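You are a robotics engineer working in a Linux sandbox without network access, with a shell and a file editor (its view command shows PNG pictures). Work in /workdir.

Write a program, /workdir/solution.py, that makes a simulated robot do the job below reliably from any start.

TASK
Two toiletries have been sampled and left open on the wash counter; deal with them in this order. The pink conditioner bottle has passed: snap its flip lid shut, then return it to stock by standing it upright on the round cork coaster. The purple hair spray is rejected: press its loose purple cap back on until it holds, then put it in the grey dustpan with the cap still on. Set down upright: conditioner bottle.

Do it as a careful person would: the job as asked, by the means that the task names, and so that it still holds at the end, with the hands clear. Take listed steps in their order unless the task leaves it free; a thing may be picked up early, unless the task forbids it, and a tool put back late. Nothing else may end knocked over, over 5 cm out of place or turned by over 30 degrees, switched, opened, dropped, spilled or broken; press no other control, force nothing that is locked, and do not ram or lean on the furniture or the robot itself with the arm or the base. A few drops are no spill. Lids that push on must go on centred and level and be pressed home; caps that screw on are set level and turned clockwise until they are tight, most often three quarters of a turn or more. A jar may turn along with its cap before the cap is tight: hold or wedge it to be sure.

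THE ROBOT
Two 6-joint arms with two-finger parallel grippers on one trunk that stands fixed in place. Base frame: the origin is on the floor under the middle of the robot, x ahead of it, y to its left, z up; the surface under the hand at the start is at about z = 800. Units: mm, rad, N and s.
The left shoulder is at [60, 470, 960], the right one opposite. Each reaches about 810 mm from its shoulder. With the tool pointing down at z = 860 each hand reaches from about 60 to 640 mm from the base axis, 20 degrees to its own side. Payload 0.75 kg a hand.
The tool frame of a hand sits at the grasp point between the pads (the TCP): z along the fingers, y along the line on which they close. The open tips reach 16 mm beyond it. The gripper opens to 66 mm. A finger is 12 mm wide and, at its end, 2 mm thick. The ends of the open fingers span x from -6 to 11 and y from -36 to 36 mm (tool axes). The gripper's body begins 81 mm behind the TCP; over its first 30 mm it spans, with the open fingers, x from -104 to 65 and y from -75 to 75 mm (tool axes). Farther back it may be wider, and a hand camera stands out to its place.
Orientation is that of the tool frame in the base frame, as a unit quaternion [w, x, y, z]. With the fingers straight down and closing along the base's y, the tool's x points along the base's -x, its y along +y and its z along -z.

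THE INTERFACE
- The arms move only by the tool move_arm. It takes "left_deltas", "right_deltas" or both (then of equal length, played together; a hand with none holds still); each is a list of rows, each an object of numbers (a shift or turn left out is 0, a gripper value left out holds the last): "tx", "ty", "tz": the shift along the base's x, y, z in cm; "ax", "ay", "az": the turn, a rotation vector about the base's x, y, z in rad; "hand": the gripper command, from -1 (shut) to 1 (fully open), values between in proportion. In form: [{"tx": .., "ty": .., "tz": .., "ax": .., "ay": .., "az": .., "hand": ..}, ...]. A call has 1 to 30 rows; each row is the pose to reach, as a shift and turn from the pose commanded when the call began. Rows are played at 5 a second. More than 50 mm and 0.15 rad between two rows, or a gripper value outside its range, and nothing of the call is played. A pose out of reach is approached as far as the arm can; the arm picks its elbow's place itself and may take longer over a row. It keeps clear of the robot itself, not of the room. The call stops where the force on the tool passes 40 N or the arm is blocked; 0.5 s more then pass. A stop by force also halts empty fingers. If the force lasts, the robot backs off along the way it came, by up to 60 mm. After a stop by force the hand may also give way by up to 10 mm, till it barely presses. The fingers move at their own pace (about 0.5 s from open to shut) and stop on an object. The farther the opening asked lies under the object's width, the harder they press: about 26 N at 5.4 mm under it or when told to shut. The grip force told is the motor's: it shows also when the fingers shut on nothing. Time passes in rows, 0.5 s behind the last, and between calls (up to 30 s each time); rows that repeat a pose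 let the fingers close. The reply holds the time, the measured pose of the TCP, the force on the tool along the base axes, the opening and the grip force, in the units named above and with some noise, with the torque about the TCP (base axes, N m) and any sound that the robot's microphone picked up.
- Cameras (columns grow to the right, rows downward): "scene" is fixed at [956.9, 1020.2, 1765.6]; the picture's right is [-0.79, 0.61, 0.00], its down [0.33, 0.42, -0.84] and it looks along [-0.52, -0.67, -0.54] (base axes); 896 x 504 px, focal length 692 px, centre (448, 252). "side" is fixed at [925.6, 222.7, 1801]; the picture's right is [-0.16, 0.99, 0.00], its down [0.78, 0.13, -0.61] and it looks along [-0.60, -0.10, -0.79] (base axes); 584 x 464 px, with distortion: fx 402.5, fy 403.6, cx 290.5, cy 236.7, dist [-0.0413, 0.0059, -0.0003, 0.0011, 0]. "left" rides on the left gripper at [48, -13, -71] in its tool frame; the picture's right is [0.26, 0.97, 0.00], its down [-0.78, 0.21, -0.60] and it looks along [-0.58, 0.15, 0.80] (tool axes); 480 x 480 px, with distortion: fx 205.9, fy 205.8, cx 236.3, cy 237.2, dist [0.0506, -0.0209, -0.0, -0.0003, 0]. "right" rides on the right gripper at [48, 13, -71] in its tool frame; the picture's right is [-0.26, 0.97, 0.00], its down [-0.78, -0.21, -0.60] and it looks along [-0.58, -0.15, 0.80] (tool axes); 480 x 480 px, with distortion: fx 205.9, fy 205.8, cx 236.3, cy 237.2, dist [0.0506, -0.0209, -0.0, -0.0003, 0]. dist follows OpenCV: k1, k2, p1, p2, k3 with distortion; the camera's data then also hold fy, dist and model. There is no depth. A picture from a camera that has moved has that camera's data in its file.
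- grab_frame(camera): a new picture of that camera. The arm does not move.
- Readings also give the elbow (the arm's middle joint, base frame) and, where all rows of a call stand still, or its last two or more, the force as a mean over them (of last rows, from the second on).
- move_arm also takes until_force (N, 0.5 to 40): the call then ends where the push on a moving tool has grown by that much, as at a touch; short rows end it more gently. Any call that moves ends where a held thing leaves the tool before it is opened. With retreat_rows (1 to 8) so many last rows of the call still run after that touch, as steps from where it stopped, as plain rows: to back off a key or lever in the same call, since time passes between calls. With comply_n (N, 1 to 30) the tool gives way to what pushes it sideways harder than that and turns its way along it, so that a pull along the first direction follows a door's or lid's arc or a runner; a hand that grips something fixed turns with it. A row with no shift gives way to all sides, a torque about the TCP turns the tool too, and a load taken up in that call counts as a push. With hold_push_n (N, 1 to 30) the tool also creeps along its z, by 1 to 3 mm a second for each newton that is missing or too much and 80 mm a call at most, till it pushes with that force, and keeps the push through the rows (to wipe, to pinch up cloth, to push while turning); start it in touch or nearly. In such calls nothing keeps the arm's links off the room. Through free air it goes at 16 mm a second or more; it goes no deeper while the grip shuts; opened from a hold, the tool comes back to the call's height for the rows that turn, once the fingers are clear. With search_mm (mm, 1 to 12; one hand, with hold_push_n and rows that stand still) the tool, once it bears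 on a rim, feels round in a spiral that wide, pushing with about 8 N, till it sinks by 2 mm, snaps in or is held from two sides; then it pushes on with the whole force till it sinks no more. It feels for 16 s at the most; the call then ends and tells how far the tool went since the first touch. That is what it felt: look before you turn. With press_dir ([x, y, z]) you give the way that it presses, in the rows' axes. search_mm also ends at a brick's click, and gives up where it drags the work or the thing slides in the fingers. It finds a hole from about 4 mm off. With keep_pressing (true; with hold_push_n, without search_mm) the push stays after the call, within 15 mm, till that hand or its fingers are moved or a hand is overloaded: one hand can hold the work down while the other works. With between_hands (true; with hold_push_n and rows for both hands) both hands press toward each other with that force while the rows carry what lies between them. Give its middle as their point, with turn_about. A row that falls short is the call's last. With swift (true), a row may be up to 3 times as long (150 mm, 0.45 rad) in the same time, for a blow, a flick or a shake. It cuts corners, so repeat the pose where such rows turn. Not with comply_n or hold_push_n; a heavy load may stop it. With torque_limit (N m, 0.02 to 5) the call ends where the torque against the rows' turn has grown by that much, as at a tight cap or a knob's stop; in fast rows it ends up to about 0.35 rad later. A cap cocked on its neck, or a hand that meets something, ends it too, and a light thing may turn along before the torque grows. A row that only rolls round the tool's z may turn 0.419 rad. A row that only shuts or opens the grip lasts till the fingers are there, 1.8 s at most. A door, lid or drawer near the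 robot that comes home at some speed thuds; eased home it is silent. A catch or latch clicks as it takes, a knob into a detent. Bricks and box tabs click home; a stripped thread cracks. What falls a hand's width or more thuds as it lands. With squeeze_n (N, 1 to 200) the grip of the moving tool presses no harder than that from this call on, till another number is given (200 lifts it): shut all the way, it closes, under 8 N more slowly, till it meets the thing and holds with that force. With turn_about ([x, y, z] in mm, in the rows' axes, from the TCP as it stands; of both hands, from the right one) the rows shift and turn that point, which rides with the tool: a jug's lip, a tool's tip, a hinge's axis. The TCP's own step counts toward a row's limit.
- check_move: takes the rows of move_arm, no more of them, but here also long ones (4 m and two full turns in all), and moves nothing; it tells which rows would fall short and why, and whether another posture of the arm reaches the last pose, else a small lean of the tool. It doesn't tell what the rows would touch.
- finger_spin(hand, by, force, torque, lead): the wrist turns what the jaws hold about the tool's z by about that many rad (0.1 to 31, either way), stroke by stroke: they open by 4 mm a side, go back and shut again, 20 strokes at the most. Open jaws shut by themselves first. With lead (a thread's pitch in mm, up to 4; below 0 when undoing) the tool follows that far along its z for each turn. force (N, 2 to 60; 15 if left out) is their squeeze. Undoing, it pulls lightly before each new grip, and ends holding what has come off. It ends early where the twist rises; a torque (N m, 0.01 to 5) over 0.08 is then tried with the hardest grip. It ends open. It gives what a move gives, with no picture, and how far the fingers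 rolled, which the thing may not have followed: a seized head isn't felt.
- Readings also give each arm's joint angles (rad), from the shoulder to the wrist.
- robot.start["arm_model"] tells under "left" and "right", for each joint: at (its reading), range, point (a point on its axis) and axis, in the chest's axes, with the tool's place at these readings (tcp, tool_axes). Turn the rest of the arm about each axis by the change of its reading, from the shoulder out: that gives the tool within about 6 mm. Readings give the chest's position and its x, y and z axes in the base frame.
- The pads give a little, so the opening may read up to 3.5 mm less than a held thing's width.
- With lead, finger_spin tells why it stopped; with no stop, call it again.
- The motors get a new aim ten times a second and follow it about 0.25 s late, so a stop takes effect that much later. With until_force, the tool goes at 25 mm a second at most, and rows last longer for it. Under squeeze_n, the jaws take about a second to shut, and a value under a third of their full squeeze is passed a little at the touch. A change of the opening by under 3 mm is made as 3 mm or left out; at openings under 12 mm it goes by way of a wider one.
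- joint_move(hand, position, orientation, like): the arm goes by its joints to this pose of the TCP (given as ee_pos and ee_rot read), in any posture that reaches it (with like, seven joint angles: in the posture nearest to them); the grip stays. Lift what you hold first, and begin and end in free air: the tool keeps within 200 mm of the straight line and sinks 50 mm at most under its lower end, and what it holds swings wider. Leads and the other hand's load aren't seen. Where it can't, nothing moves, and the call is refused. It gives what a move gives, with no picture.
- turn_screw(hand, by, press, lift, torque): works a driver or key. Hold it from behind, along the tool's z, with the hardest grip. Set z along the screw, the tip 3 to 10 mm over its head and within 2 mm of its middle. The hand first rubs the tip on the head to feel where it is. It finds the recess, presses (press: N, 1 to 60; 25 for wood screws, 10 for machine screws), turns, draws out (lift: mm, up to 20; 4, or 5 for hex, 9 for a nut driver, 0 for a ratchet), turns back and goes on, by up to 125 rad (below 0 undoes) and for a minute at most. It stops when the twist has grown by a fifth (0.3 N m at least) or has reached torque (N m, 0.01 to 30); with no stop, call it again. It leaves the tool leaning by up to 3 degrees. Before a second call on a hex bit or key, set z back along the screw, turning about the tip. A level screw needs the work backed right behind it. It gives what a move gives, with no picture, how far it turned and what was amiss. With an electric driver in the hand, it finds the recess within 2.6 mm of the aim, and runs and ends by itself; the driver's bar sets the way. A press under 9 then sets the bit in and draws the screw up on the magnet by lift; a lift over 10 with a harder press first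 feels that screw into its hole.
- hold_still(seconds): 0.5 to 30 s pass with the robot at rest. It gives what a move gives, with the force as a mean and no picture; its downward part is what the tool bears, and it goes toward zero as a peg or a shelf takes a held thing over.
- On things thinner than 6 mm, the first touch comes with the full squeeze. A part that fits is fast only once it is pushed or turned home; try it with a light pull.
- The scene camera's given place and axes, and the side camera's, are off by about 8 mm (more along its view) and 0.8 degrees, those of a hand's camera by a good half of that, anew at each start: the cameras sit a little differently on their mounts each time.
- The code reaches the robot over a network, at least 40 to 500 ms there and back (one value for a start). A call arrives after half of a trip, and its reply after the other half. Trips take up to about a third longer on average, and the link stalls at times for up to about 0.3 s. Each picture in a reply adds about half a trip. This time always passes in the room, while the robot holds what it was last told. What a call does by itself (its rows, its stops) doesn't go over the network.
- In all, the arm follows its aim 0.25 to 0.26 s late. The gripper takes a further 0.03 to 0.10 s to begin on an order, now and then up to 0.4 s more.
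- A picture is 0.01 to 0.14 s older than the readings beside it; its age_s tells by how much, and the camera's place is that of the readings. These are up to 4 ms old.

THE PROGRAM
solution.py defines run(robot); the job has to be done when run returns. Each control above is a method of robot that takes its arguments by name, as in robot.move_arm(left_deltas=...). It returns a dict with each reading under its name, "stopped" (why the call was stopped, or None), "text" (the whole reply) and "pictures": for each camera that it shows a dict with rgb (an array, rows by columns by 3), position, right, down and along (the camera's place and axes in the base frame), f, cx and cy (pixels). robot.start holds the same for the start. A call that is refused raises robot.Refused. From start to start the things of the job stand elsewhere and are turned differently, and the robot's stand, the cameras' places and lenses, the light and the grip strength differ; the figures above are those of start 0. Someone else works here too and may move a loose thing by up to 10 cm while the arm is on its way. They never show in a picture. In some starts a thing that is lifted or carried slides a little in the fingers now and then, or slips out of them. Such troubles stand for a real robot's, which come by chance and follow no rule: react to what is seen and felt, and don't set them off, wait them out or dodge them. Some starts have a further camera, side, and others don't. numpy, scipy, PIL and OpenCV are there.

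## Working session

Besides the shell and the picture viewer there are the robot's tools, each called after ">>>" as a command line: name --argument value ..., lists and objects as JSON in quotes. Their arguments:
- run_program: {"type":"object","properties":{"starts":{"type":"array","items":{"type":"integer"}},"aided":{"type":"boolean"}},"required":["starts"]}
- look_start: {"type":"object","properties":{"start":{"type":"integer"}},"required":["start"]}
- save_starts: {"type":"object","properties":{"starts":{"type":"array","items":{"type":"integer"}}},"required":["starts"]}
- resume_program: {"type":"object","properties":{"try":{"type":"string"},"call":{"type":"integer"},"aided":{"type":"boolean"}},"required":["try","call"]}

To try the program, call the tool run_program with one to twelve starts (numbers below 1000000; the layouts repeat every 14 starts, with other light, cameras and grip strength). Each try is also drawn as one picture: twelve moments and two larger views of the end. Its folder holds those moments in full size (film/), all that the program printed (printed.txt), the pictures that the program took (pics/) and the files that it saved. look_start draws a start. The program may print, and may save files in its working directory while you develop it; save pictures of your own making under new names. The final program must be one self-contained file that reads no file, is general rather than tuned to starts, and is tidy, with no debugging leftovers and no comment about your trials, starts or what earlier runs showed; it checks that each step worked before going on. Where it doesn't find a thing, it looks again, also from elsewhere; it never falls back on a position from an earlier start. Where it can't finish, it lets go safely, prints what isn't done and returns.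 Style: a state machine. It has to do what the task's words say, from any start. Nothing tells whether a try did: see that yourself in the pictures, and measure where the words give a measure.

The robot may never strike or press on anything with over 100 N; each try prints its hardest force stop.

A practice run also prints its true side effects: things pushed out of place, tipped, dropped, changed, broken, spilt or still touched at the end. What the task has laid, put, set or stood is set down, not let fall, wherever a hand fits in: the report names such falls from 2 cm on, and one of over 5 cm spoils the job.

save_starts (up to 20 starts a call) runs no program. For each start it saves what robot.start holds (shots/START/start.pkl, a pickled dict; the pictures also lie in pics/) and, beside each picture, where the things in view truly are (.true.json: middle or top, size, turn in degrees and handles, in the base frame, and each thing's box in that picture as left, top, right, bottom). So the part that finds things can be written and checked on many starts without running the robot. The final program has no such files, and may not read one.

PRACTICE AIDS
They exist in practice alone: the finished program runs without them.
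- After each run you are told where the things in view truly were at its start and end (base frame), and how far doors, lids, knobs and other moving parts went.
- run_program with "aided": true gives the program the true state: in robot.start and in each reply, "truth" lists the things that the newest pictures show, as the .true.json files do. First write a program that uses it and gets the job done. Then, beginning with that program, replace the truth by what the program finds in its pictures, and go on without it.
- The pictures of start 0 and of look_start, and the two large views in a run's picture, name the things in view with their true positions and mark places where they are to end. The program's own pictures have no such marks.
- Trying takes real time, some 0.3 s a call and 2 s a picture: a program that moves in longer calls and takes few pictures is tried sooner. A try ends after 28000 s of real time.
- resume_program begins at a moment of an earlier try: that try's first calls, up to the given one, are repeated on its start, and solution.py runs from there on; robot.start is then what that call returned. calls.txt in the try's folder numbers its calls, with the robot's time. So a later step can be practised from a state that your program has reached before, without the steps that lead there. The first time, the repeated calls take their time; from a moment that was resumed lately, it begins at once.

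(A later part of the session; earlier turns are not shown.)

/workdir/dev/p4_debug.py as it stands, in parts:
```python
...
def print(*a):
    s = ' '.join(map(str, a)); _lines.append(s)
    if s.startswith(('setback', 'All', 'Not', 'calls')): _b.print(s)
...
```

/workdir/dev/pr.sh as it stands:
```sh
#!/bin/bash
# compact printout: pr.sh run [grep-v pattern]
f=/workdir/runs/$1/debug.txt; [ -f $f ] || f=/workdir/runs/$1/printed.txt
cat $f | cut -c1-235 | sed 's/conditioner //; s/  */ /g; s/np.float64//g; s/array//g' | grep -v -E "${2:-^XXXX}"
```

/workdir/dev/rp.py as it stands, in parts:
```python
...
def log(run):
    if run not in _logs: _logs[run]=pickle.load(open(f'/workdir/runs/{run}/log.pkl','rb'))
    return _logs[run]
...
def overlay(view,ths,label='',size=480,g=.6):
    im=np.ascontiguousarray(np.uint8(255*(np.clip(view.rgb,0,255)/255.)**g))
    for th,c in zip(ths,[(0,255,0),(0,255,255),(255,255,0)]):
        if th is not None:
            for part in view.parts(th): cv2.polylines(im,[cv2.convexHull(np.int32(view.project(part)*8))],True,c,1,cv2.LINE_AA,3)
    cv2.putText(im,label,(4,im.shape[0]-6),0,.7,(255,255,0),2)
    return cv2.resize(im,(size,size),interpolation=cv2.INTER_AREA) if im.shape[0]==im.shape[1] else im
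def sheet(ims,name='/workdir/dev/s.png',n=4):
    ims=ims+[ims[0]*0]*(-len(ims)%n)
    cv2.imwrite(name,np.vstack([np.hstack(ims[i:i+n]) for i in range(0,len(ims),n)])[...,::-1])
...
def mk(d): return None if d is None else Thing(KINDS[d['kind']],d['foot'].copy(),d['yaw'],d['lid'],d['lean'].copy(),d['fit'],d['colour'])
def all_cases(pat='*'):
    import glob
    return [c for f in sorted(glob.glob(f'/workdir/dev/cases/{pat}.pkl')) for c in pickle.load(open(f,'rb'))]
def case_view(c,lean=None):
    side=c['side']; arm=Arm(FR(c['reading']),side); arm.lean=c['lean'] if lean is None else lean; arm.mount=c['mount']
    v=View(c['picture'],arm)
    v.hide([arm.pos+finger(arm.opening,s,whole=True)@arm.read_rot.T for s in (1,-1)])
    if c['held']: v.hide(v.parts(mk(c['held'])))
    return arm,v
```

>>> run_program --starts '[3000,3001,3002,3003,3004,3005,3006,3007,3008,3009,3010,3011]' --aided true

```text
start 3000: the program ran to its end; ended at 201 s after 160 calls; force stops 0; side effects: none; picture: runs/021_start3000/film.png
truly, at the start (base frame, mm): conditioner bottle flip lid middle [565.0, 120.0, 1012.0], turned to 120.0 degrees (shut 0.0, open 150.0); conditioner bottle middle [530.0, 120.0, 897.0], turned -90.0 degrees; coaster middle [350.0, 170.0, 803.0], turned -90.0 degrees; hair spray can middle [418.0, -204.0, 877.0], turned -2.0 degrees; dustpan top [420.0, -20.0, 805.0], turned -90.0 degrees; lid middle [340.0, -230.0, 821.0], turned -90.0 degrees; dustpan middle [420.0, 18.0, 832.0], turned -90.0 degrees
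truly, at the end (base frame, mm): conditioner bottle flip lid middle [354.0, 172.0, 1006.0], turned to -0.0 degrees (shut 0.0, open 150.0); conditioner bottle middle [354.0, 172.0, 903.0], turned -86.0 degrees; coaster middle [351.0, 169.0, 803.0], turned -90.0 degrees; hair spray can middle [428.0, -20.0, 881.0], turned 24.0 degrees; dustpan top [420.0, -20.0, 805.0], turned -90.0 degrees; lid middle [428.0, -20.0, 948.0], turned -77.0 degrees; dustpan middle [420.0, 18.0, 832.0], turned -90.0 degrees
truly, parts that move: conditioner bottle flip lid turns from 0 (shut) to 150 (open) degrees: 120 at the start, -0 to 120.7 on the way, -0 at the end; top left vanity drawer slides from 0 (shut) to 465 (open) mm: 0 at the start, 0 to 0 on the way, 0 at the end; second left vanity drawer slides from 0 (shut) to 465 (open) mm: 0 at the start, 0 to 0 on the way, 0 at the end
All done.
calls 160 clock 200.9 real 454

start 3001: the program ran to its end; ended at 171 s after 160 calls; force stops 0; side effects: none; picture: runs/021_start3001/film.png
truly, at the start (base frame, mm): conditioner bottle flip lid middle [565.0, 70.0, 1012.0], turned to 120.0 degrees (shut 0.0, open 150.0); conditioner bottle middle [530.0, 70.0, 897.0], turned -90.0 degrees; coaster middle [350.0, 120.0, 803.0], turned -90.0 degrees; hair spray can middle [422.0, -358.0, 877.0], turned -20.0 degrees; dustpan top [420.0, -70.0, 805.0], turned -90.0 degrees; lid middle [340.0, -280.0, 821.0], turned -90.0 degrees; dustpan middle [420.0, -32.0, 832.0], turned -90.0 degrees
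truly, at the end (base frame, mm): conditioner bottle flip lid middle [348.0, 120.0, 1006.0], turned to -0.0 degrees (shut 0.0, open 150.0); conditioner bottle middle [348.0, 120.0, 903.0], turned -89.0 degrees; coaster middle [351.0, 119.0, 803.0], turned -90.0 degrees; hair spray can middle [415.0, -61.0, 881.0], turned 20.0 degrees; dustpan top [420.0, -70.0, 805.0], turned -90.0 degrees; lid middle [415.0, -60.0, 948.0], turned -49.0 degrees; dustpan middle [420.0, -32.0, 832.0], turned -90.0 degrees
truly, parts that move: conditioner bottle flip lid turns from 0 (shut) to 150 (open) degrees: 120 at the start, -0 to 120.8 on the way, -0 at the end; top left vanity drawer slides from 0 (shut) to 465 (open) mm: 0 at the start, 0 to 0 on the way, 0 at the end; second left vanity drawer slides from 0 (shut) to 465 (open) mm: 0 at the start, 0 to 0 on the way, 0 at the end
All done.
calls 160 clock 170.7 real 420

start 3002: the program ran to its end; ended at 222 s after 178 calls; force stops 0; side effects: none; picture: runs/021_start3002/film.png
truly, at the start (base frame, mm): conditioner bottle flip lid middle [515.0, 170.0, 1012.0], turned to 120.0 degrees (shut 0.0, open 150.0); conditioner bottle middle [480.0, 170.0, 897.0], turned -90.0 degrees; coaster middle [300.0, 220.0, 803.0], turned -90.0 degrees; hair spray can middle [410.0, -209.0, 877.0], turned 58.0 degrees; dustpan top [370.0, 30.0, 805.0], turned -90.0 degrees; lid middle [290.0, -180.0, 821.0], turned -90.0 degrees; dustpan middle [370.0, 68.0, 832.0], turned -90.0 degrees; hairbrush middle [576.0, 313.0, 820.0], turned -42.0 degrees
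truly, at the end (base frame, mm): conditioner bottle flip lid middle [295.0, 214.0, 1006.0], turned to -0.0 degrees (shut 0.0, open 150.0); conditioner bottle middle [295.0, 214.0, 903.0], turned -87.0 degrees; coaster middle [300.0, 220.0, 803.0], turned -90.0 degrees; hair spray can middle [364.0, 39.0, 881.0], turned 90.0 degrees; dustpan top [370.0, 30.0, 805.0], turned -90.0 degrees; lid middle [364.0, 40.0, 948.0], turned -65.0 degrees; dustpan middle [370.0, 68.0, 832.0], turned -90.0 degrees; hairbrush middle [576.0, 313.0, 820.0], turned -42.0 degrees
truly, parts that move: conditioner bottle flip lid turns from 0 (shut) to 150 (open) degrees: 120 at the start, -0 to 120 on the way, -0 at the end; top left vanity drawer slides from 0 (shut) to 465 (open) mm: 0 at the start, 0 to 0 on the way, 0 at the end; pop-up plug slides from 0 (shut) to 11 (open) mm: -0 at the start, -0 to -0 on the way, -0 at the end; second left vanity drawer slides from 0 (shut) to 465 (open) mm: 0 at the start, 0 to 0 on the way, 0 at the end
setback: the left hand fell short
All done.
calls 178 clock 221.9 real 503

start 3003: the program ran to its end; ended at 192 s after 162 calls; force stops 0; side effects: none; picture: runs/021_start3003/film.png
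truly, at the start (base frame, mm): conditioner bottle flip lid middle [515.0, 120.0, 1012.0], turned to 120.0 degrees (shut 0.0, open 150.0); conditioner bottle middle [480.0, 120.0, 897.0], turned -90.0 degrees; coaster middle [300.0, 170.0, 803.0], turned -90.0 degrees; hair spray can middle [369.0, -343.0, 877.0], turned -137.0 degrees; dustpan top [370.0, -20.0, 805.0], turned -90.0 degrees; lid middle [290.0, -230.0, 821.0], turned -90.0 degrees; dustpan middle [370.0, 18.0, 832.0], turned -90.0 degrees
truly, at the end (base frame, mm): conditioner bottle flip lid middle [300.0, 168.0, 1006.0], turned to -0.0 degrees (shut 0.0, open 150.0); conditioner bottle middle [300.0, 168.0, 903.0], turned -91.0 degrees; coaster middle [300.0, 169.0, 803.0], turned -90.0 degrees; hair spray can middle [384.0, -17.0, 881.0], turned -102.0 degrees; dustpan top [370.0, -20.0, 805.0], turned -90.0 degrees; lid middle [384.0, -16.0, 948.0], turned -57.0 degrees; dustpan middle [370.0, 18.0, 832.0], turned -90.0 degrees
truly, parts that move: conditioner bottle flip lid turns from 0 (shut) to 150 (open) degrees: 120 at the start, -0 to 120 on the way, -0 at the end; top left vanity drawer slides from 0 (shut) to 465 (open) mm: 0 at the start, 0 to 0 on the way, 0 at the end; second left vanity drawer slides from 0 (shut) to 465 (open) mm: 0 at the start, 0 to 0 on the way, 0 at the end
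All done.
calls 162 clock 192.2 real 472

start 3004: the program ran to its end; ended at 185 s after 167 calls; force stops 0; side effects: none; picture: runs/021_start3004/film.png
truly, at the start (base frame, mm): conditioner bottle flip lid middle [515.0, 70.0, 1012.0], turned to 120.0 degrees (shut 0.0, open 150.0); conditioner bottle middle [480.0, 70.0, 897.0], turned -90.0 degrees; coaster middle [300.0, 120.0, 803.0], turned -90.0 degrees; hair spray can middle [414.0, -394.0, 877.0], turned 173.0 degrees; dustpan top [370.0, -70.0, 805.0], turned -90.0 degrees; lid middle [290.0, -280.0, 821.0], turned -90.0 degrees; dustpan middle [370.0, -32.0, 832.0], turned -90.0 degrees
truly, at the end (base frame, mm): conditioner bottle flip lid middle [301.0, 121.0, 1006.0], turned to -0.0 degrees (shut 0.0, open 150.0); conditioner bottle middle [301.0, 121.0, 903.0], turned -90.0 degrees; coaster middle [300.0, 119.0, 803.0], turned -90.0 degrees; hair spray can middle [349.0, -56.0, 881.0], turned -139.0 degrees; dustpan top [370.0, -70.0, 805.0], turned -90.0 degrees; lid middle [349.0, -55.0, 948.0], turned -60.0 degrees; dustpan middle [370.0, -32.0, 832.0], turned -90.0 degrees
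truly, parts that move: conditioner bottle flip lid turns from 0 (shut) to 150 (open) degrees: 120 at the start, -0 to 120 on the way, -0 at the end; top left vanity drawer slides from 0 (shut) to 465 (open) mm: 0 at the start, 0 to 0 on the way, 0 at the end; second left vanity drawer slides from 0 (shut) to 465 (open) mm: 0 at the start, 0 to 0 on the way, 0 at the end; pop-up plug slides from 0 (shut) to 11 (open) mm: -0 at the start, -0 to -0 on the way, -0 at the end
All done.
calls 167 clock 185.4 real 503

start 3005: the program ran to its end; ended at 191 s after 163 calls; force stops 0; side effects: none; picture: runs/021_start3005/film.png
truly, at the start (base frame, mm): conditioner bottle flip lid middle [565.0, 120.0, 1012.0], turned to 120.0 degrees (shut 0.0, open 150.0); conditioner bottle middle [530.0, 120.0, 897.0], turned -90.0 degrees; coaster middle [350.0, 170.0, 803.0], turned -90.0 degrees; hair spray can middle [479.0, -303.0, 877.0], turned 177.0 degrees; dustpan top [420.0, -20.0, 805.0], turned -90.0 degrees; lid middle [340.0, -230.0, 821.0], turned -90.0 degrees; dustpan middle [420.0, 18.0, 832.0], turned -90.0 degrees
truly, at the end (base frame, mm): conditioner bottle flip lid middle [343.0, 171.0, 1006.0], turned to -0.0 degrees (shut 0.0, open 150.0); conditioner bottle middle [344.0, 171.0, 903.0], turned -90.0 degrees; coaster middle [350.0, 169.0, 803.0], turned -90.0 degrees; hair spray can middle [418.0, -8.0, 881.0], turned -143.0 degrees; dustpan top [420.0, -20.0, 805.0], turned -90.0 degrees; lid middle [418.0, -8.0, 948.0], turned -59.0 degrees; dustpan middle [420.0, 18.0, 832.0], turned -90.0 degrees
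truly, parts that move: conditioner bottle flip lid turns from 0 (shut) to 150 (open) degrees: 120 at the start, -0 to 123.2 on the way, -0 at the end; top left vanity drawer slides from 0 (shut) to 465 (open) mm: 0 at the start, 0 to 0 on the way, 0 at the end; second left vanity drawer slides from 0 (shut) to 465 (open) mm: 0 at the start, 0 to 0 on the way, 0 at the end; pop-up plug slides from 0 (shut) to 11 (open) mm: -0 at the start, -0 to -0 on the way, -0 at the end
All done.
calls 163 clock 191.2 real 448

start 3006: the program ran to its end; ended at 179 s after 161 calls; force stops 0; side effects: none; picture: runs/021_start3006/film.png
truly, at the start (base frame, mm): conditioner bottle flip lid middle [515.0, 220.0, 1012.0], turned to 120.0 degrees (shut 0.0, open 150.0); conditioner bottle middle [480.0, 220.0, 897.0], turned -90.0 degrees; coaster middle [300.0, 270.0, 803.0], turned -90.0 degrees; hair spray can middle [373.0, -170.0, 877.0], turned -39.0 degrees; dustpan top [370.0, 80.0, 805.0], turned -90.0 degrees; lid middle [290.0, -130.0, 821.0], turned -90.0 degrees; dustpan middle [370.0, 118.0, 832.0], turned -90.0 degrees
truly, at the end (base frame, mm): conditioner bottle flip lid middle [307.0, 267.0, 1006.0], turned to -0.0 degrees (shut 0.0, open 150.0); conditioner bottle middle [307.0, 267.0, 903.0], turned -87.0 degrees; coaster middle [301.0, 269.0, 803.0], turned -90.0 degrees; hair spray can middle [373.0, 82.0, 881.0], turned -11.0 degrees; dustpan top [370.0, 80.0, 805.0], turned -90.0 degrees; lid middle [373.0, 82.0, 948.0], turned -44.0 degrees; dustpan middle [370.0, 118.0, 832.0], turned -90.0 degrees
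truly, parts that move: conditioner bottle flip lid turns from 0 (shut) to 150 (open) degrees: 120 at the start, -0 to 120.9 on the way, -0 at the end; top left vanity drawer slides from 0 (shut) to 465 (open) mm: 0 at the start, 0 to 0 on the way, 0 at the end; second left vanity drawer slides from 0 (shut) to 465 (open) mm: 0 at the start, 0 to 0 on the way, 0 at the end
All done.
calls 161 clock 178.9 real 471

start 3007: the program ran to its end; ended at 176 s after 161 calls; force stops 0; side effects: none; picture: runs/021_start3007/film.png
truly, at the start (base frame, mm): conditioner bottle flip lid middle [565.0, 120.0, 1012.0], turned to 120.0 degrees (shut 0.0, open 150.0); conditioner bottle middle [530.0, 120.0, 897.0], turned -90.0 degrees; coaster middle [350.0, 170.0, 803.0], turned -90.0 degrees; hair spray can middle [424.0, -344.0, 877.0], turned -33.0 degrees; dustpan top [420.0, -20.0, 805.0], turned -90.0 degrees; lid middle [340.0, -230.0, 821.0], turned -90.0 degrees; dustpan middle [420.0, 18.0, 832.0], turned -90.0 degrees
truly, at the end (base frame, mm): conditioner bottle flip lid middle [344.0, 177.0, 1006.0], turned to -0.0 degrees (shut 0.0, open 150.0); conditioner bottle middle [345.0, 177.0, 903.0], turned -92.0 degrees; coaster middle [351.0, 169.0, 803.0], turned -90.0 degrees; hair spray can middle [414.0, -23.0, 881.0], turned 10.0 degrees; dustpan top [420.0, -20.0, 805.0], turned -90.0 degrees; lid middle [414.0, -23.0, 948.0], turned -59.0 degrees; dustpan middle [420.0, 18.0, 832.0], turned -90.0 degrees
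truly, parts that move: conditioner bottle flip lid turns from 0 (shut) to 150 (open) degrees: 120 at the start, -0 to 120.2 on the way, -0 at the end; top left vanity drawer slides from 0 (shut) to 465 (open) mm: 0 at the start, 0 to 0 on the way, 0 at the end; second left vanity drawer slides from 0 (shut) to 465 (open) mm: 0 at the start, 0 to 0 on the way, 0 at the end
All done.
calls 161 clock 176.0 real 441

start 3008: the program ran to its end; ended at 189 s after 167 calls; force stops 0; side effects: none; picture: runs/021_start3008/film.png
truly, at the start (base frame, mm): conditioner bottle flip lid middle [515.0, 170.0, 1012.0], turned to 120.0 degrees (shut 0.0, open 150.0); conditioner bottle middle [480.0, 170.0, 897.0], turned -90.0 degrees; coaster middle [300.0, 220.0, 803.0], turned -90.0 degrees; hair spray can middle [377.0, -263.0, 877.0], turned 76.0 degrees; dustpan top [370.0, 30.0, 805.0], turned -90.0 degrees; lid middle [290.0, -180.0, 821.0], turned -90.0 degrees; dustpan middle [370.0, 68.0, 832.0], turned -90.0 degrees; hairbrush middle [576.0, 313.0, 820.0], turned -42.0 degrees
truly, at the end (base frame, mm): conditioner bottle flip lid middle [302.0, 216.0, 1006.0], turned to -0.0 degrees (shut 0.0, open 150.0); conditioner bottle middle [303.0, 216.0, 903.0], turned -87.0 degrees; coaster middle [301.0, 219.0, 803.0], turned -90.0 degrees; hair spray can middle [389.0, 24.0, 881.0], turned 110.0 degrees; dustpan top [370.0, 30.0, 805.0], turned -90.0 degrees; lid middle [389.0, 25.0, 948.0], turned -23.0 degrees; dustpan middle [370.0, 68.0, 832.0], turned -90.0 degrees; hairbrush middle [576.0, 313.0, 820.0], turned -42.0 degrees
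truly, parts that move: conditioner bottle flip lid turns from 0 (shut) to 150 (open) degrees: 120 at the start, -0 to 120.4 on the way, -0 at the end; top left vanity drawer slides from 0 (shut) to 465 (open) mm: 0 at the start, 0 to 0 on the way, 0 at the end; second left vanity drawer slides from 0 (shut) to 465 (open) mm: 0 at the start, 0 to 0 on the way, 0 at the end
All done.
calls 167 clock 189.3 real 499

start 3009: the program ran to its end; ended at 236 s after 166 calls; force stops 0; side effects: none; picture: runs/021_start3009/film.png
truly, at the start (base frame, mm): conditioner bottle flip lid middle [515.0, 120.0, 1012.0], turned to 120.0 degrees (shut 0.0, open 150.0); conditioner bottle middle [480.0, 120.0, 897.0], turned -90.0 degrees; coaster middle [300.0, 170.0, 803.0], turned -90.0 degrees; hair spray can middle [352.0, -313.0, 877.0], turned -155.0 degrees; dustpan top [370.0, -20.0, 805.0], turned -90.0 degrees; lid middle [290.0, -230.0, 821.0], turned -90.0 degrees; dustpan middle [370.0, 18.0, 832.0], turned -90.0 degrees
truly, at the end (base frame, mm): conditioner bottle flip lid middle [306.0, 171.0, 1006.0], turned to -0.0 degrees (shut 0.0, open 150.0); conditioner bottle middle [307.0, 171.0, 903.0], turned -88.0 degrees; coaster middle [300.0, 169.0, 803.0], turned -90.0 degrees; hair spray can middle [383.0, -15.0, 881.0], turned -124.0 degrees; dustpan top [370.0, -20.0, 805.0], turned -90.0 degrees; lid middle [383.0, -15.0, 948.0], turned -31.0 degrees; dustpan middle [370.0, 18.0, 832.0], turned -90.0 degrees
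truly, parts that move: conditioner bottle flip lid turns from 0 (shut) to 150 (open) degrees: 120 at the start, -0 to 120 on the way, -0 at the end; top left vanity drawer slides from 0 (shut) to 465 (open) mm: 0 at the start, 0 to 0 on the way, 0 at the end; second left vanity drawer slides from 0 (shut) to 465 (open) mm: 0 at the start, 0 to 0 on the way, 0 at the end
All done.
calls 166 clock 235.6 real 564

start 3010: the program ran to its end; ended at 217 s after 168 calls; force stops 0; side effects: none; picture: runs/021_start3010/film.png
truly, at the start (base frame, mm): conditioner bottle flip lid middle [565.0, 70.0, 1012.0], turned to 120.0 degrees (shut 0.0, open 150.0); conditioner bottle middle [530.0, 70.0, 897.0], turned -90.0 degrees; coaster middle [350.0, 120.0, 803.0], turned -90.0 degrees; hair spray can middle [437.0, -367.0, 877.0], turned -88.0 degrees; dustpan top [420.0, -70.0, 805.0], turned -90.0 degrees; lid middle [340.0, -280.0, 821.0], turned -90.0 degrees; dustpan middle [420.0, -32.0, 832.0], turned -90.0 degrees
truly, at the end (base frame, mm): conditioner bottle flip lid middle [355.0, 116.0, 1006.0], turned to -0.0 degrees (shut 0.0, open 150.0); conditioner bottle middle [355.0, 116.0, 903.0], turned -88.0 degrees; coaster middle [350.0, 120.0, 803.0], turned -90.0 degrees; hair spray can middle [424.0, -64.0, 881.0], turned -44.0 degrees; dustpan top [420.0, -70.0, 805.0], turned -90.0 degrees; lid middle [424.0, -63.0, 948.0], turned -55.0 degrees; dustpan middle [420.0, -32.0, 832.0], turned -90.0 degrees
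truly, parts that move: conditioner bottle flip lid turns from 0 (shut) to 150 (open) degrees: 120 at the start, -0 to 120.6 on the way, -0 at the end; top left vanity drawer slides from 0 (shut) to 465 (open) mm: 0 at the start, 0 to 0 on the way, 0 at the end; second left vanity drawer slides from 0 (shut) to 465 (open) mm: 0 at the start, 0 to 0 on the way, 0 at the end
All done.
calls 168 clock 217.0 real 489

start 3011: the program ran to its end; ended at 242 s after 181 calls; force stops 0; side effects: none; picture: runs/021_start3011/film.png
truly, at the start (base frame, mm): conditioner bottle flip lid middle [515.0, 70.0, 1012.0], turned to 120.0 degrees (shut 0.0, open 150.0); conditioner bottle middle [480.0, 70.0, 897.0], turned -90.0 degrees; coaster middle [300.0, 120.0, 803.0], turned -90.0 degrees; hair spray can middle [295.0, -378.0, 877.0], turned 127.0 degrees; dustpan top [370.0, -70.0, 805.0], turned -90.0 degrees; lid middle [290.0, -280.0, 821.0], turned -90.0 degrees; dustpan middle [370.0, -32.0, 832.0], turned -90.0 degrees
truly, at the end (base frame, mm): conditioner bottle flip lid middle [288.0, 127.0, 1006.0], turned to -0.0 degrees (shut 0.0, open 150.0); conditioner bottle middle [289.0, 127.0, 903.0], turned -88.0 degrees; coaster middle [300.0, 120.0, 803.0], turned -90.0 degrees; hair spray can middle [373.0, -66.0, 881.0], turned 148.0 degrees; dustpan top [370.0, -70.0, 805.0], turned -90.0 degrees; lid middle [373.0, -65.0, 948.0], turned -9.0 degrees; dustpan middle [370.0, -32.0, 832.0], turned -90.0 degrees
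truly, parts that move: conditioner bottle flip lid turns from 0 (shut) to 150 (open) degrees: 120 at the start, -0 to 122.2 on the way, -0 at the end; top left vanity drawer slides from 0 (shut) to 465 (open) mm: 0 at the start, 0 to 0 on the way, 0 at the end; second left vanity drawer slides from 0 (shut) to 465 (open) mm: 0 at the start, 0 to 0 on the way, 0 at the end
setback: lost sight of the conditioner bottle
setback: lost sight of the conditioner bottle
setback: it found no way there; nothing moved
All done.
calls 180 clock 241.6 real 547
```

```bash
cd /workdir; dev/pr.sh 021_start3002 | grep -B14 -A16 setback | cut -c1-200; echo; dev/pr.sh 021_start3011 | head -64 | cut -c1-200
```

```text
 8 l move [-3.7 23.3 1.3] to [504.5 302.2 998.7] yaw -86 pitch 90 err [-2.3 1. 1.7] [-0.3 -0. -0.5] F [17.5, 1.6, -7.0] op 31.9 t 13.4
 9 see bottle [492.5 177.1 800. ] yaw 3 lid 119.1 lean [0.6 3. ] fit 0.80 col 0.93 true [480. 170. 897.] err [12.5 7.1 0.5] tilt 0 yaw 0 lid 120.0
 10 l move [ 25.6 -68.4 22.3] to [ 530.1 233.8 1021. ] yaw -87 pitch 90 err [ 1.6 -0.4 -0.3] [ 0.1 -0.5 0.2] F [-17.5, 2.8, 3.1] op 31.9 t 16.2
 11 see bottle [487.7 174.6 800.9] yaw 2 lid 119.9 lean [1.3 3.5] fit 0.81 col 1.00 true [480. 170. 897.] err [7.7 4.6 1.4] tilt 0 yaw 0 lid 120.0
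 12 l move [ -2.6 -48.5 0.1] to [ 527.5 185.3 1021.1] yaw -88 pitch 90 err [ 0.6 -0.7 -0.9] [-0. -0. 0.1] F [-18.1, 3.9, 2.6] op 31.9 t 18.4
 13 see bottle [485.1 173.7 801.2] yaw 1 lid 119.5 lean [1.8 3.3] fit 0.81 col 1.00 true [480. 170. 897.] err [5.1 3.7 1.7] tilt 0 yaw 0 lid 120.0
 14 l move [-3.8 -1.2 -4.8] to [ 523.7 184.1 1016.3] yaw -88 pitch 90 err [-0.6 -0.5 -6.1] [0.3 1.6 0.5] F [5.3, -1.9, 4.6] op 31.9 t 19.9
 15 see bottle [485. 174.3 800.8] yaw 3 lid 120.6 lean [1.1 3.4] fit 0.81 col 1.00 true [480. 170. 897.] err [5. 4.3 1.3] tilt 0 yaw 0 lid 120.0
 16 l move [-3.1 2.8 6.5] to [ 520.6 186.9 1022.8] yaw -88 pitch 90 err [-3.7 0.4 1.2] [-0.3 0.1 -0.9] F [18.7, -3.7, -6.2] op 31.9 t 21.4
 17 see bottle [485.1 174.9 801.3] yaw 5 lid 120.6 lean [1.3 3.5] fit 0.80 col 1.00 true [480. 170. 897.] err [5.1 4.9 1.8] tilt 0 yaw 0 lid 120.0
 18 grip (0,) {'squeeze': 3} 10.8
 19 l move [-31.3 -2.1 -2.5] to [ 489.3 185.8 1021.3] yaw -86 pitch 90 err [ 2.5 0.8 -1.1] [ 0.2 0.7 -0.2] F [18.2, -2.6, -7.1] op 9.5 t 28.6
 20 grip (17.5,) {} 17.6
 21 l move [0.8 3.1 0.6] to [ 488.8 187.5 1024.1] yaw -86 pitch 90 err [ 4.9 -51.7 0.6] [-0. 0. 0.2] F [15.5, -5.5, -7.1] op 17.6 t 31.5
setback: the left hand fell short
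 22 grip (25.6,) {} 25.5
 23 l move [-5.2 79.2 0.9] to [ 483.5 267.5 1025.9] yaw -86 pitch 90 err [ 0.9 -0.6 1. ] [ 0.1 0.1 -0.3] F [17.3, -1.5, -6.9] op 25.5 t 35.4
 24 l press [ 0.1 1. 97.5] to [ 483.6 268.5 1123.4] yaw -86 pitch 90 err [0.1 1. 3.4] [-0.3 -1.1 -0.2] F [-0.5, 1.4, -8.0] op 25.5 t 37.3
inspect_bottle
 26 grip (66.0,) {} 65.6
 27 l move [-137.5 0.5 -22.7] to [ 347.7 268.8 1090.8] yaw -35 pitch 13 err [ 2.3 -3. -9.2] [1. 1.6 0.1] F [11.5, -7.6, 7.5] op 65.6 t 43.9
 mount left [-7. 3.1 -5.2] 0.83
 28 see bottle [473.2 154.7 802.8] yaw -0 lid 47.0 lean [2.4 1.7] fit 0.81 col 0.85 true [480. 169. 897.] err [ -6.8 -14.3 3.3] tilt 0 yaw 1 lid 46.1
snap_lid
 29 grip (0,) {} 0.0
 31 l move [146.2 -30.3 -23. ] to [ 492.1 239.1 1066.4] yaw -90 pitch 62 err [ 2. 1.6 -0.5] [-0.4 -0. 0.5] F [-16.7, 0.4, -3.8] op 0.0 t 50.9
 32 see bottle [485.7 171.1 806.6] yaw 5 lid 46.3 lean [0.8 3.4] fit 0.82 col 0.93 true [480. 169. 897.] err [5.7 2.1 7.1] tilt 0 yaw 1 lid 46.1
 33 l move [10.8 16.8 4.8] to [ 502.9 255.9 1071.2] yaw -90 pitch 62 err [0.8 0.5 0.6] [-0.4 0.1 0.3] F [-19.1, 0.9, -4.4] op 0.0 t 52.8
 34 see bottle [486.1 170.8 806. ] yaw 4 lid 46.1 lean [1.5 3.2] fit 0.80 col 0.99 true [480. 169. 897.] err [6.1 1.8 6.5] tilt 0 yaw 1 lid 46.1
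 35 l move [ -2.3 -72. -19.4] to [ 500.6 183.9 1051.8] yaw -91 pitch 62 err [-1.5 -0.3 -0.7] [ 0.5 -0.1 -0.8] F [-18.0, 5.8, -3.5] op 0.0 t 55.6
 36 see bottle [483.4 171.9 805.8] yaw 4 lid 46.6 lean [1.4 3.6] fit 0.80 col 0.99 true [480. 169. 897.] err [3.4 2.9 6.3] tilt 0 yaw 1 lid 46.1

inspect_bottle
 3 l move [ -14.9 -476. -29.5] to [ 358.4 185. 1095.1] yaw -44 pitch 14 err [-1.5 -1.3 -4.9] [ 0.3 0.5 -0.2] F [-10.4, 10.8, -7.5] op 66.0 t 5.8
 mount left [2.3 2.9 2.1] 0.82
 4 see bottle [483.6 66. 799.1] yaw 1 lid 121.9 lean [ 2.2 -2.4] fit 0.78 col 0.86 true [480. 70. 897.] err [ 3.6 -4. -0.4] tilt 0 yaw 0 lid 120.0
tip_lid
 5 grip (32,) {} 32.0
 6 l move [ 149.8 7.6 -101. ] to [508.8 190.9 995. ] yaw -89 pitch 89 err [ 1.3 -0.4 -0.8] [ 0.6 -0.1 0.3] F [-14.5, 1.6, 4.1] op 32.0 t 12.7
 7 see bottle [496.2 75.7 805.4] yaw 3 lid 120.7 lean [ 2.1 -0.6] fit 0.76 col 1.00 true [480. 70. 897.] err [16.2 5.7 5.9] tilt 0 yaw 0 lid 120.0
 8 l move [ 24.8 -58. 33.6] to [ 533.6 132.9 1028.6] yaw -88 pitch 91 err [-0. 0.5 2.3] [-0.5 -0.5 -0.4] F [-17.2, 6.1, 1.7] op 32.0 t 15.2
 9 LOST bottle [492. 76. 806.3] yaw 2 lid 120.0 lean [ 2.1 -0.9] fit 0.61 col 0.31 true [480. 70. 897.] err [12. 6. 6.8] tilt 0 yaw 0 lid 120.0
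setback: lost sight of the bottle
inspect_bottle
 10 grip (66.0,) {} 66.0
 11 l move [-163. 56.4 69.2] to [ 371.5 188.5 1098.2] yaw -42 pitch 15 err [ 1.4 -1.2 -1.8] [-0.3 -0.2 0.2] F [-9.4, 8.9, -9.1] op 66.0 t 22.2
 mount left [1.3 2.3 1.8] 0.83
 12 see bottle [483.7 65.6 799.8] yaw 361 lid 119.1 lean [ 2.5 -2.3] fit 0.78 col 0.85 true [480. 70. 897.] err [ 3.7 -4.4 0.3] tilt 0 yaw 0 lid 120.0
tip_lid
 13 grip (32,) {} 32.0
 14 l move [ 135.1 5.4 -102.5] to [506.7 193.6 996.5] yaw -88 pitch 89 err [ 0.6 2.4 -0.2] [1. 0.5 0.4] F [-14.1, 1.6, 2.7] op 32.0 t 29.0
 15 see bottle [496.5 76. 807. ] yaw 362 lid 120.9 lean [ 1.8 -0.6] fit 0.78 col 1.00 true [480. 70. 897.] err [16.5 6. 7.5] tilt 0 yaw 0 lid 120.0
 16 l move [10.4 8.7 8.3] to [ 517.1 202.3 1004.8] yaw -88 pitch 90 err [0.1 0.4 1.1] [-0.4 -0.4 0.1] F [-15.4, 1.2, 2.6] op 32.0 t 30.7
 17 see bottle [496.4 76.9 807.1] yaw 362 lid 119.7 lean [ 1.8 -0.7] fit 0.81 col 1.00 true [480. 70. 897.] err [16.4 6.9 7.6] tilt 0 yaw 0 lid 120.0
 18 l move [ 14.5 -69.9 23.4] to [ 531.6 132.4 1028.2] yaw -88 pitch 90 err [-2.2 -0.9 -0.1] [-0. -0.3 -0.4] F [-16.9, 5.5, 2.4] op 32.0 t 33.4
 19 see bottle [491.7 76.1 808.2] yaw 362 lid 120.4 lean [ 1.8 -0.8] fit 0.68 col 0.62 true [480. 70. 897.] err [11.7 6.1 8.7] tilt 0 yaw 0 lid 120.0
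 20 l move [ -0.1 -46.4 -0.1] to [ 531.5 86. 1028.1] yaw -88 pitch 90 err [ 0.4 -1.4 -1.1] [0.2 0. 0.2] F [-17.0, 7.3, 1.4] op 32.0 t 35.8
 21 see bottle [489.7 76.9 807.9] yaw 363 lid 120.9 lean [ 2.8 -0.6] fit 0.79 col 1.00 true [480. 70. 897.] err [9.7 6.9 8.4] tilt 0 yaw 0 lid 120.0
 22 l move [-3.7 2.3 -0.7] to [ 527.8 88.3 1027.4] yaw -87 pitch 90 err [-1.3 -0.6 -1.2] [ 0.2 0.7 -0.1] F [19.6, -8.2, -5.4] op 32.0 t 37.3
 23 see bottle [490.2 77.5 807.7] yaw 363 lid 121.1 lean [ 3.2 -0.5] fit 0.79 col 1.00 true [480. 70. 897.] err [10.2 7.5 8.2] tilt 0 yaw 0 lid 120.0
 24 grip (0,) {'squeeze': 3} 9.5
 25 l move [-35.8 -0.9 0.9] to [ 490.8 87.9 1028.4] yaw -87 pitch 90 err [-1.3 0.3 -0.5] [ 0.4 0.5 -0.6] F [11.8, -5.4, -7.0] op 9.5 t 44.5
 26 grip (17.5,) {} 17.3
 27 l move [-1. 55.5 2.5] to [ 488.8 143.1 1032.5] yaw -87 pitch 90 err [1.5 0.6 2.2] [-0.4 -0.2 0. ] F [16.4, -6.8, -6.2] op 17.3 t 48.6
 28 LOST bottle [495.5 78.3 806.7] yaw 364 lid 43.8 lean [ 2. -1.] fit 0.64 col 0.34 true [482. 70. 897.] err [13.5 8.3 7.2] tilt 0 yaw 0 lid 43.1
setback: lost sight of the bottle
 29 l press [ 0.3 0.7 92.9] to [ 489.1 143.8 1125.4] yaw -88 pitch 90 err [0.3 0.7 5.4] [-0.1 -1.3 -0.4] F [0.2, 0.1, -7.6] op 17.3 t 51.6
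setback: it found no way there; nothing moved
inspect_bottle
 30 grip (66.0,) {} 66.0
 31 l move [-123.7 46.7 -24.8] to [ 366. 190.4 1101.9] yaw -43 pitch 15 err [ 1.4 -1.7 1.9] [-0. -0.2 -1. ] F [-9.0, 10.6, -8.4] op 66.0 t 58.9
 32 see bottle [483.7 66.9 801.4] yaw 3 lid 43.8 lean [ 2.6 -2. ] fit 0.78 col 0.86 true [482. 70. 897.] err [ 1.7 -3.1 1.9] tilt 0 yaw 0 lid 43.1
snap_lid
 33 grip (0,) {} 0.0
 35 l move [130.6 -37.9 -38.2] to [ 496.5 152.3 1064.1] yaw -86 pitch 62 err [ 2.5 1.9 -0.9] [0.4 0.1 0.9] F [-16.6, 4.7, -2.4] op 0.0 t 65.3
 36 see bottle [490.6 71.9 807.2] yaw 2 lid 44.3 lean [ 2.9 -1. ] fit 0.73 col 0.93 true [482. 70. 897.] err [8.6 1.9 7.7] tilt 0 yaw 0 lid 43.1
 37 l move [ 6. -68. -10.9] to [ 502.5 84.3 1053.2] yaw -88 pitch 62 err [-2.4 -0.4 -0.2] [-0.2 0. -1. ] F [-15.8, 9.8, -1.7] op 0.0 t 68.1
 38 see bottle [487.7 72.8 808.3] yaw 4 lid 44.1 lean [ 2. -1.] fit 0.72 col 0.80 true [482. 70. 897.] err [5.7 2.8 8.8] tilt 0 yaw 0 lid 43.1
 !! 39 click None
 39 l press [-21.7 -1.2 -23.7] to [ 480.8 83.1 1029.5] yaw -87 pitch 63 err [-0.3 -1.5 4. ] [-0.7 0.6 0.4] F [2.9, 0.4, 9.9] op 0.0 t 71.3
 40 l move [ 1.8 -1.4 13.5] to [ 482.6 81.7 1043. ] yaw -86 pitch 63 err [ 1.5 -2.9 5.5] [-0.6 -0.7 0.4] F [-0.1, -0.7, -8.4] op 0.0 t 72.6
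 41 l move [-3.8 26.8 10.7] to [ 478.8 108.5 1053.7] yaw -86 pitch 62 err [-2. 0.2 -3.1] [0.3 0.7 0.2] F [18.5, -8.6, -1.2] op 0.0 t 73.9
 42 see bottle [489.8 74.3 808.3] yaw 2 lid 0.6 lean [ 2.7 -1.4] fit 0.73 col 0.97 true [482. 70. 897.] err [7.8 4.3 8.8] tilt 0 yaw 0 lid -0.0
inspect_bottle
 43 grip (66.0,) {} 66.0
 44 l move [-113.6 77.4 45.7] to [ 364.5 186.8 1099.7] yaw -44 pitch 15 err [-0.2 -2.6 -0.3] [-0.3 0.2 -0.3] F [-10.1, 10.1, -8.8] op 66.0 t 80.0
 45 see bottle [483.8 66.9 797.3] yaw 180 lid 7.9 lean [ 2.7 -1.8] fit 0.81 col 0.87 true [482. 70. 897.] err [ 1.8 -3.1 -2.2] tilt 0 yaw 0 lid -0.0
 46 see bottle [483.4 67.3 801.4] yaw 181 lid 0.0 lean [ 2.7 -2. ] fit 0.79 col 0.85 true [482. 70. 897.] err [ 1.4 -2.7 1.9] tilt 0 yaw 0 lid -0.0
 49 l move [-153.7 71.8 -1.8] to [ 210.8 258.6 1097.9] yaw -55 pitch 15 err [ 0.6 1.6 -2.1] [0.3 0.3 0.2] F [7.3, -7.6, 6.3] op 66.0 t 84.3
 51 l move [-65.4 -83.7 2.3] to [ 145.4 174.9 1100.2] yaw -20 pitch 15 err [-2.9 -0.8 0.2] [ 0.1 0.3 -0.3] F [0.1, 10.8, -9.4] op 66.0 t 87.1
 52 see coaster [289.2 127. 793.5] yaw 0 lid 0.0 lean [ 2.7 -2. ] fit 0.80 col 0.58 true [300. 120. 803.] err [-10.8 7. -6.5] tilt 0
 57 l move [135.2 -98.7 -0.9] to [ 280.6 76.2 1099.3] yaw -60 pitch 15 err [ 1.1 0.4 -0.7] [-0.3 -0.3 0.7] F [-8.2, 13.6, -9.4] op 66.0 t 92.7
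 58 see dustpan [370.4 -67.9 797.5] yaw 91 lid 0.0 lean [ 2.8 -2.6] fit 0.79 col 0.38 true [370. -70. 805.] err [ 0.4 2.1 -2.5] tilt None
take_bottle
 59 l move [ 202.1 100. -101.2] to [482.7 176.2 998.1] yaw -89 pitch 55 err [ 1. 2.4 -1.8] [ 0.4 -0.4 0.1] F [-15.2, 3.6, -1.7] op 66.0 t 96.2
 60 see bottle [493.1 70.2 808.4] yaw 181 lid 0.0 lean [ 1.8 -0.9] fit 0.73 col 0.83 true [482. 70. 897.] err [11.1 0.2 8.9] tilt 0 yaw 0 lid -0.0
```

```bash
cd /workdir/dev; python3 reg.py '021_*' >/dev/null; cat > t36.py <<'E'
from rp import *
L=log('021_start3002')
for n in range(18,28):
    e=L[n]; print(n,e[0],len(e[1].get('left_deltas',[])),e[3]['left_joint angles'],e[3]['clock'])
print(L[21][2]['text'][:700]); print(L[21][1]); print(L[25][1], L[25][2]['text'][:300])
print(L[0][2]['arm_model']['left'])
L=log('021_start3011')
for n in range(24,32):
    e=L[n]; print(n,e[0],len(e[1].get('left_deltas',[])),e[3]['left_joint angles'],e[3]['clock'])
ims=[]
for c in all_cases('021_start3011'):
    if c['n'] in (9,19,28,58):
        g=mk(c['got']); arm,v=case_view(c,g.lean); ims.append(overlay(v,[g],str(c['n'])))
        ims.append(np.uint8(255*np.dstack([v.colours['pink' if c['n']<50 else 'grey'],v.colours['dark']*(c['n']>50),v.colours['purple']])))
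sheet(ims)
E
python3 t36.py
```

```text
18 move_arm 4 [0.182, 0.552, 0.0, 1.6, 1.716, 1.393, -1.693] 24.7
19 move_arm 16 [0.202, 0.461, 0.0, 1.775, 1.765, 1.367, -3.058] 28.6
20 move_arm 4 [0.206, 0.457, 0.0, 1.777, 1.766, 1.367, -3.061] 30.3
21 move_arm 8 [0.199, 0.456, 0.0, 1.778, 1.765, 1.372, -3.061] 31.5
22 move_arm 4 [0.197, 0.452, 0.0, 1.778, 1.763, 1.372, -3.06] 33.2
23 move_arm 7 [0.009, 0.421, 0.0, 1.833, 1.639, 1.527, -3.058] 35.4
24 move_arm 6 [0.005, 0.26, 0.0, 1.714, 1.628, 1.517, -2.8] 37.3
25 joint_move 0 [0.442, 0.511, 0.0, 0.646, 0.003, 2.004, -0.007] 40.3
26 move_arm 4 [0.443, 0.513, 0.0, 0.642, 0.002, 2.002, -0.007] 42.0
27 move_arm 6 [0.621, -0.215, 0.0, 1.731, -0.019, 1.335, 0.014] 43.9
clock: 31.5
left_ee_pos: [488.8, 187.5, 1024.1]
left_ee_rot: [0.674, 0.636, 0.286, -0.243]
left_force: [15.5, -5.5, -7.1]
left_moment: [0.17, 0.04, 0.37]
left_opening: 17.6
left_gripper_force: 0.1
left_joint angles: [0.199, 0.456, 0.0, 1.778, 1.765, 1.372, -3.061]
left_elbow: [242.0, 433.0, 1203.1]
left hand out of reach, approached as far as the arm can: row 2 (row 2: joint 6 at its end (1 is at the shoulder); short by 5.0 mm and 0.017 rad)
right_ee_pos: [278.6, -83.2, 1140.5]
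right_ee_rot: [-0.004, 0.0, 1.0, -0.004]
right_force: [-1.4, -2.8, -0.6]
right_moment: [0.04, -0.03, 0.01]
right_opening: 66.0
right_gripper_force: 0.0
right_joint angles: [1.054, 0.421, 0.0, 0.7, 0.005, 2.033, 1.056]
{'left_deltas': [{'tx': 0.14382131381710792, 'ty': 0.19976969789885288, 'tz': 0.17876531597996745, 'ax': -0.0035031181323739546, 'ay': -0.006342889147944116, 'az': 0.006582868882509448}, {'tx': 0.08410953552292426, 'ty': 0.9779759269500176, 'tz': 0.14731390626193389, 'ax': -0.0028072349734013613, 'ay': -0.006252824556678921, 'az': 0.006593123346721124}, {'tx': 0.024352017241932346, 'ty': 1.7562218796287141, 'tz': 0.1171284979512393, 'ax': -0.0021132742677217576, 'ay': -0.006165516116130126, 'az': 0.0066033540218151734}, {'tx': -0.035450787457290286, 'ty': 2.5345050547002357, 'tz': 0.08820028920422374, 'ax': -0.001421087100418412, 'ay': -0.006080964626160481, 'az': 0.006613563147793926}, {'tx': -0.09529843863018073, 'ty': 3.3128229724308853, 'tz': 0.06052088109881879, 'ax': -0.0007305235438010747, 'ay': -0.005999170107750761, 'az': 0.0066237529777770565}, {'tx': -0.1551905096630833, 'ty': 4.091173173415362, 'tz': 0.03408228212379072, 'ax': -4.143272114468089e-05, 'ay': -0.005920131771587361, 'az': 0.006633925776980641}, {'tx': -0.21512658697317874, 'ty': 4.869553217426744, 'tz': 0.008876912440518936, 'ax': 0.0006463371254980575, 'ay': -0.005843847985873298, 'az': 0.006644083821633897}, {'tx': -0.2751062697055488, 'ty': 5.647960682290384, 'tz': -0.015102392075618809, 'ax': 0.0013329385632205922, 'ay': -0.005770316243957069, 'az': 0.006654229397831418}]}
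{'hand': 'left', 'position': [483.5, 267.5, 1120.0], 'orientation': [5.971597848975324e-17, 0.22116705309960538, 0.9752359379264263, -1.3542576182764224e-17], 'like': [-0.44602199279386545, 0.7008156255177705, 0.0, 0.4358168788299288, 0.0, 1.5, 0.0]} clock: 40.3
left_ee_pos: [484.3, 268.6, 1113.7]
left_ee_rot: [-0.009, 0.223, 0.975, 0.0]
left_force: [-24.5, 11.4, -18.1]
left_moment: [-0.23, -0.33, -0.08]
left_opening: 25.5
left_gripper_force: 0.1
left_joint angles: [0.442, 0.511, 0.0, 0.646, 0.003, 2.004, -0.007]
left_elbow: [240.0, 385.0, 1193.
{'at': [0.86725, 0.10664, 0.0, 1.1678, -0.00052, 1.87885, 0.86551], 'range': [[-3.05433, 3.05433], [-1.81514, 1.22173], [0.0, 0.0], [0.03491, 3.10669], [-3.05433, 3.05433], [-1.8326, 2.19911], [-3.05433, 3.05433]], 'point': [[60.0, 470.0, -48.0], [60.0, 470.0, 0.0], [60.0, 470.0, 0.0], [119.0, 400.5, 292.0], [242.7, 254.7, 350.4], [304.6, 181.7, 379.6], [303.8, 182.7, 274.8]], 'axis': [[0.0, 0.0, -1.0], [0.7625, 0.6469, 0.0], [0.0, 0.0, 0.0], [0.7625, 0.6469, 0.0], [-0.6187, 0.7293, -0.292], [0.7625, 0.647, 0.0005], [0.0072, -0.0092, 0.9999]], 'slides': [False, False, False, False, False, False, False], 'tcp': [303.2, 183.6, 179.8], 'tool_axes': [[-1.0, 0.0008, 0.0064], [0.0009, 1.0, 0.0092], [-0.0064, 0.0092, -0.9999]]}
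24 move_arm 4 [0.379, 0.649, 0.0, 1.422, 1.824, 1.222, -1.564] 40.6
25 move_arm 16 [0.41, 0.553, 0.0, 1.599, 1.876, 1.22, -2.948] 44.5
26 move_arm 4 [0.41, 0.55, 0.0, 1.6, 1.876, 1.222, -2.953] 46.2
27 move_arm 8 [0.295, 0.494, 0.0, 1.698, 1.82, 1.328, -2.972] 48.6
28 grab_frame 0 [0.295, 0.494, 0.0, 1.698, 1.82, 1.328, -2.972] 48.6
29 move_arm 6 [0.293, 0.353, 0.0, 1.583, 1.752, 1.283, -2.737] 51.6
30 move_arm 4 [0.293, 0.353, 0.0, 1.58, 1.749, 1.279, -2.737] 53.7
31 move_arm 22 [0.714, -0.005, 0.0, 1.468, 0.056, 1.386, -0.04] 58.9
```

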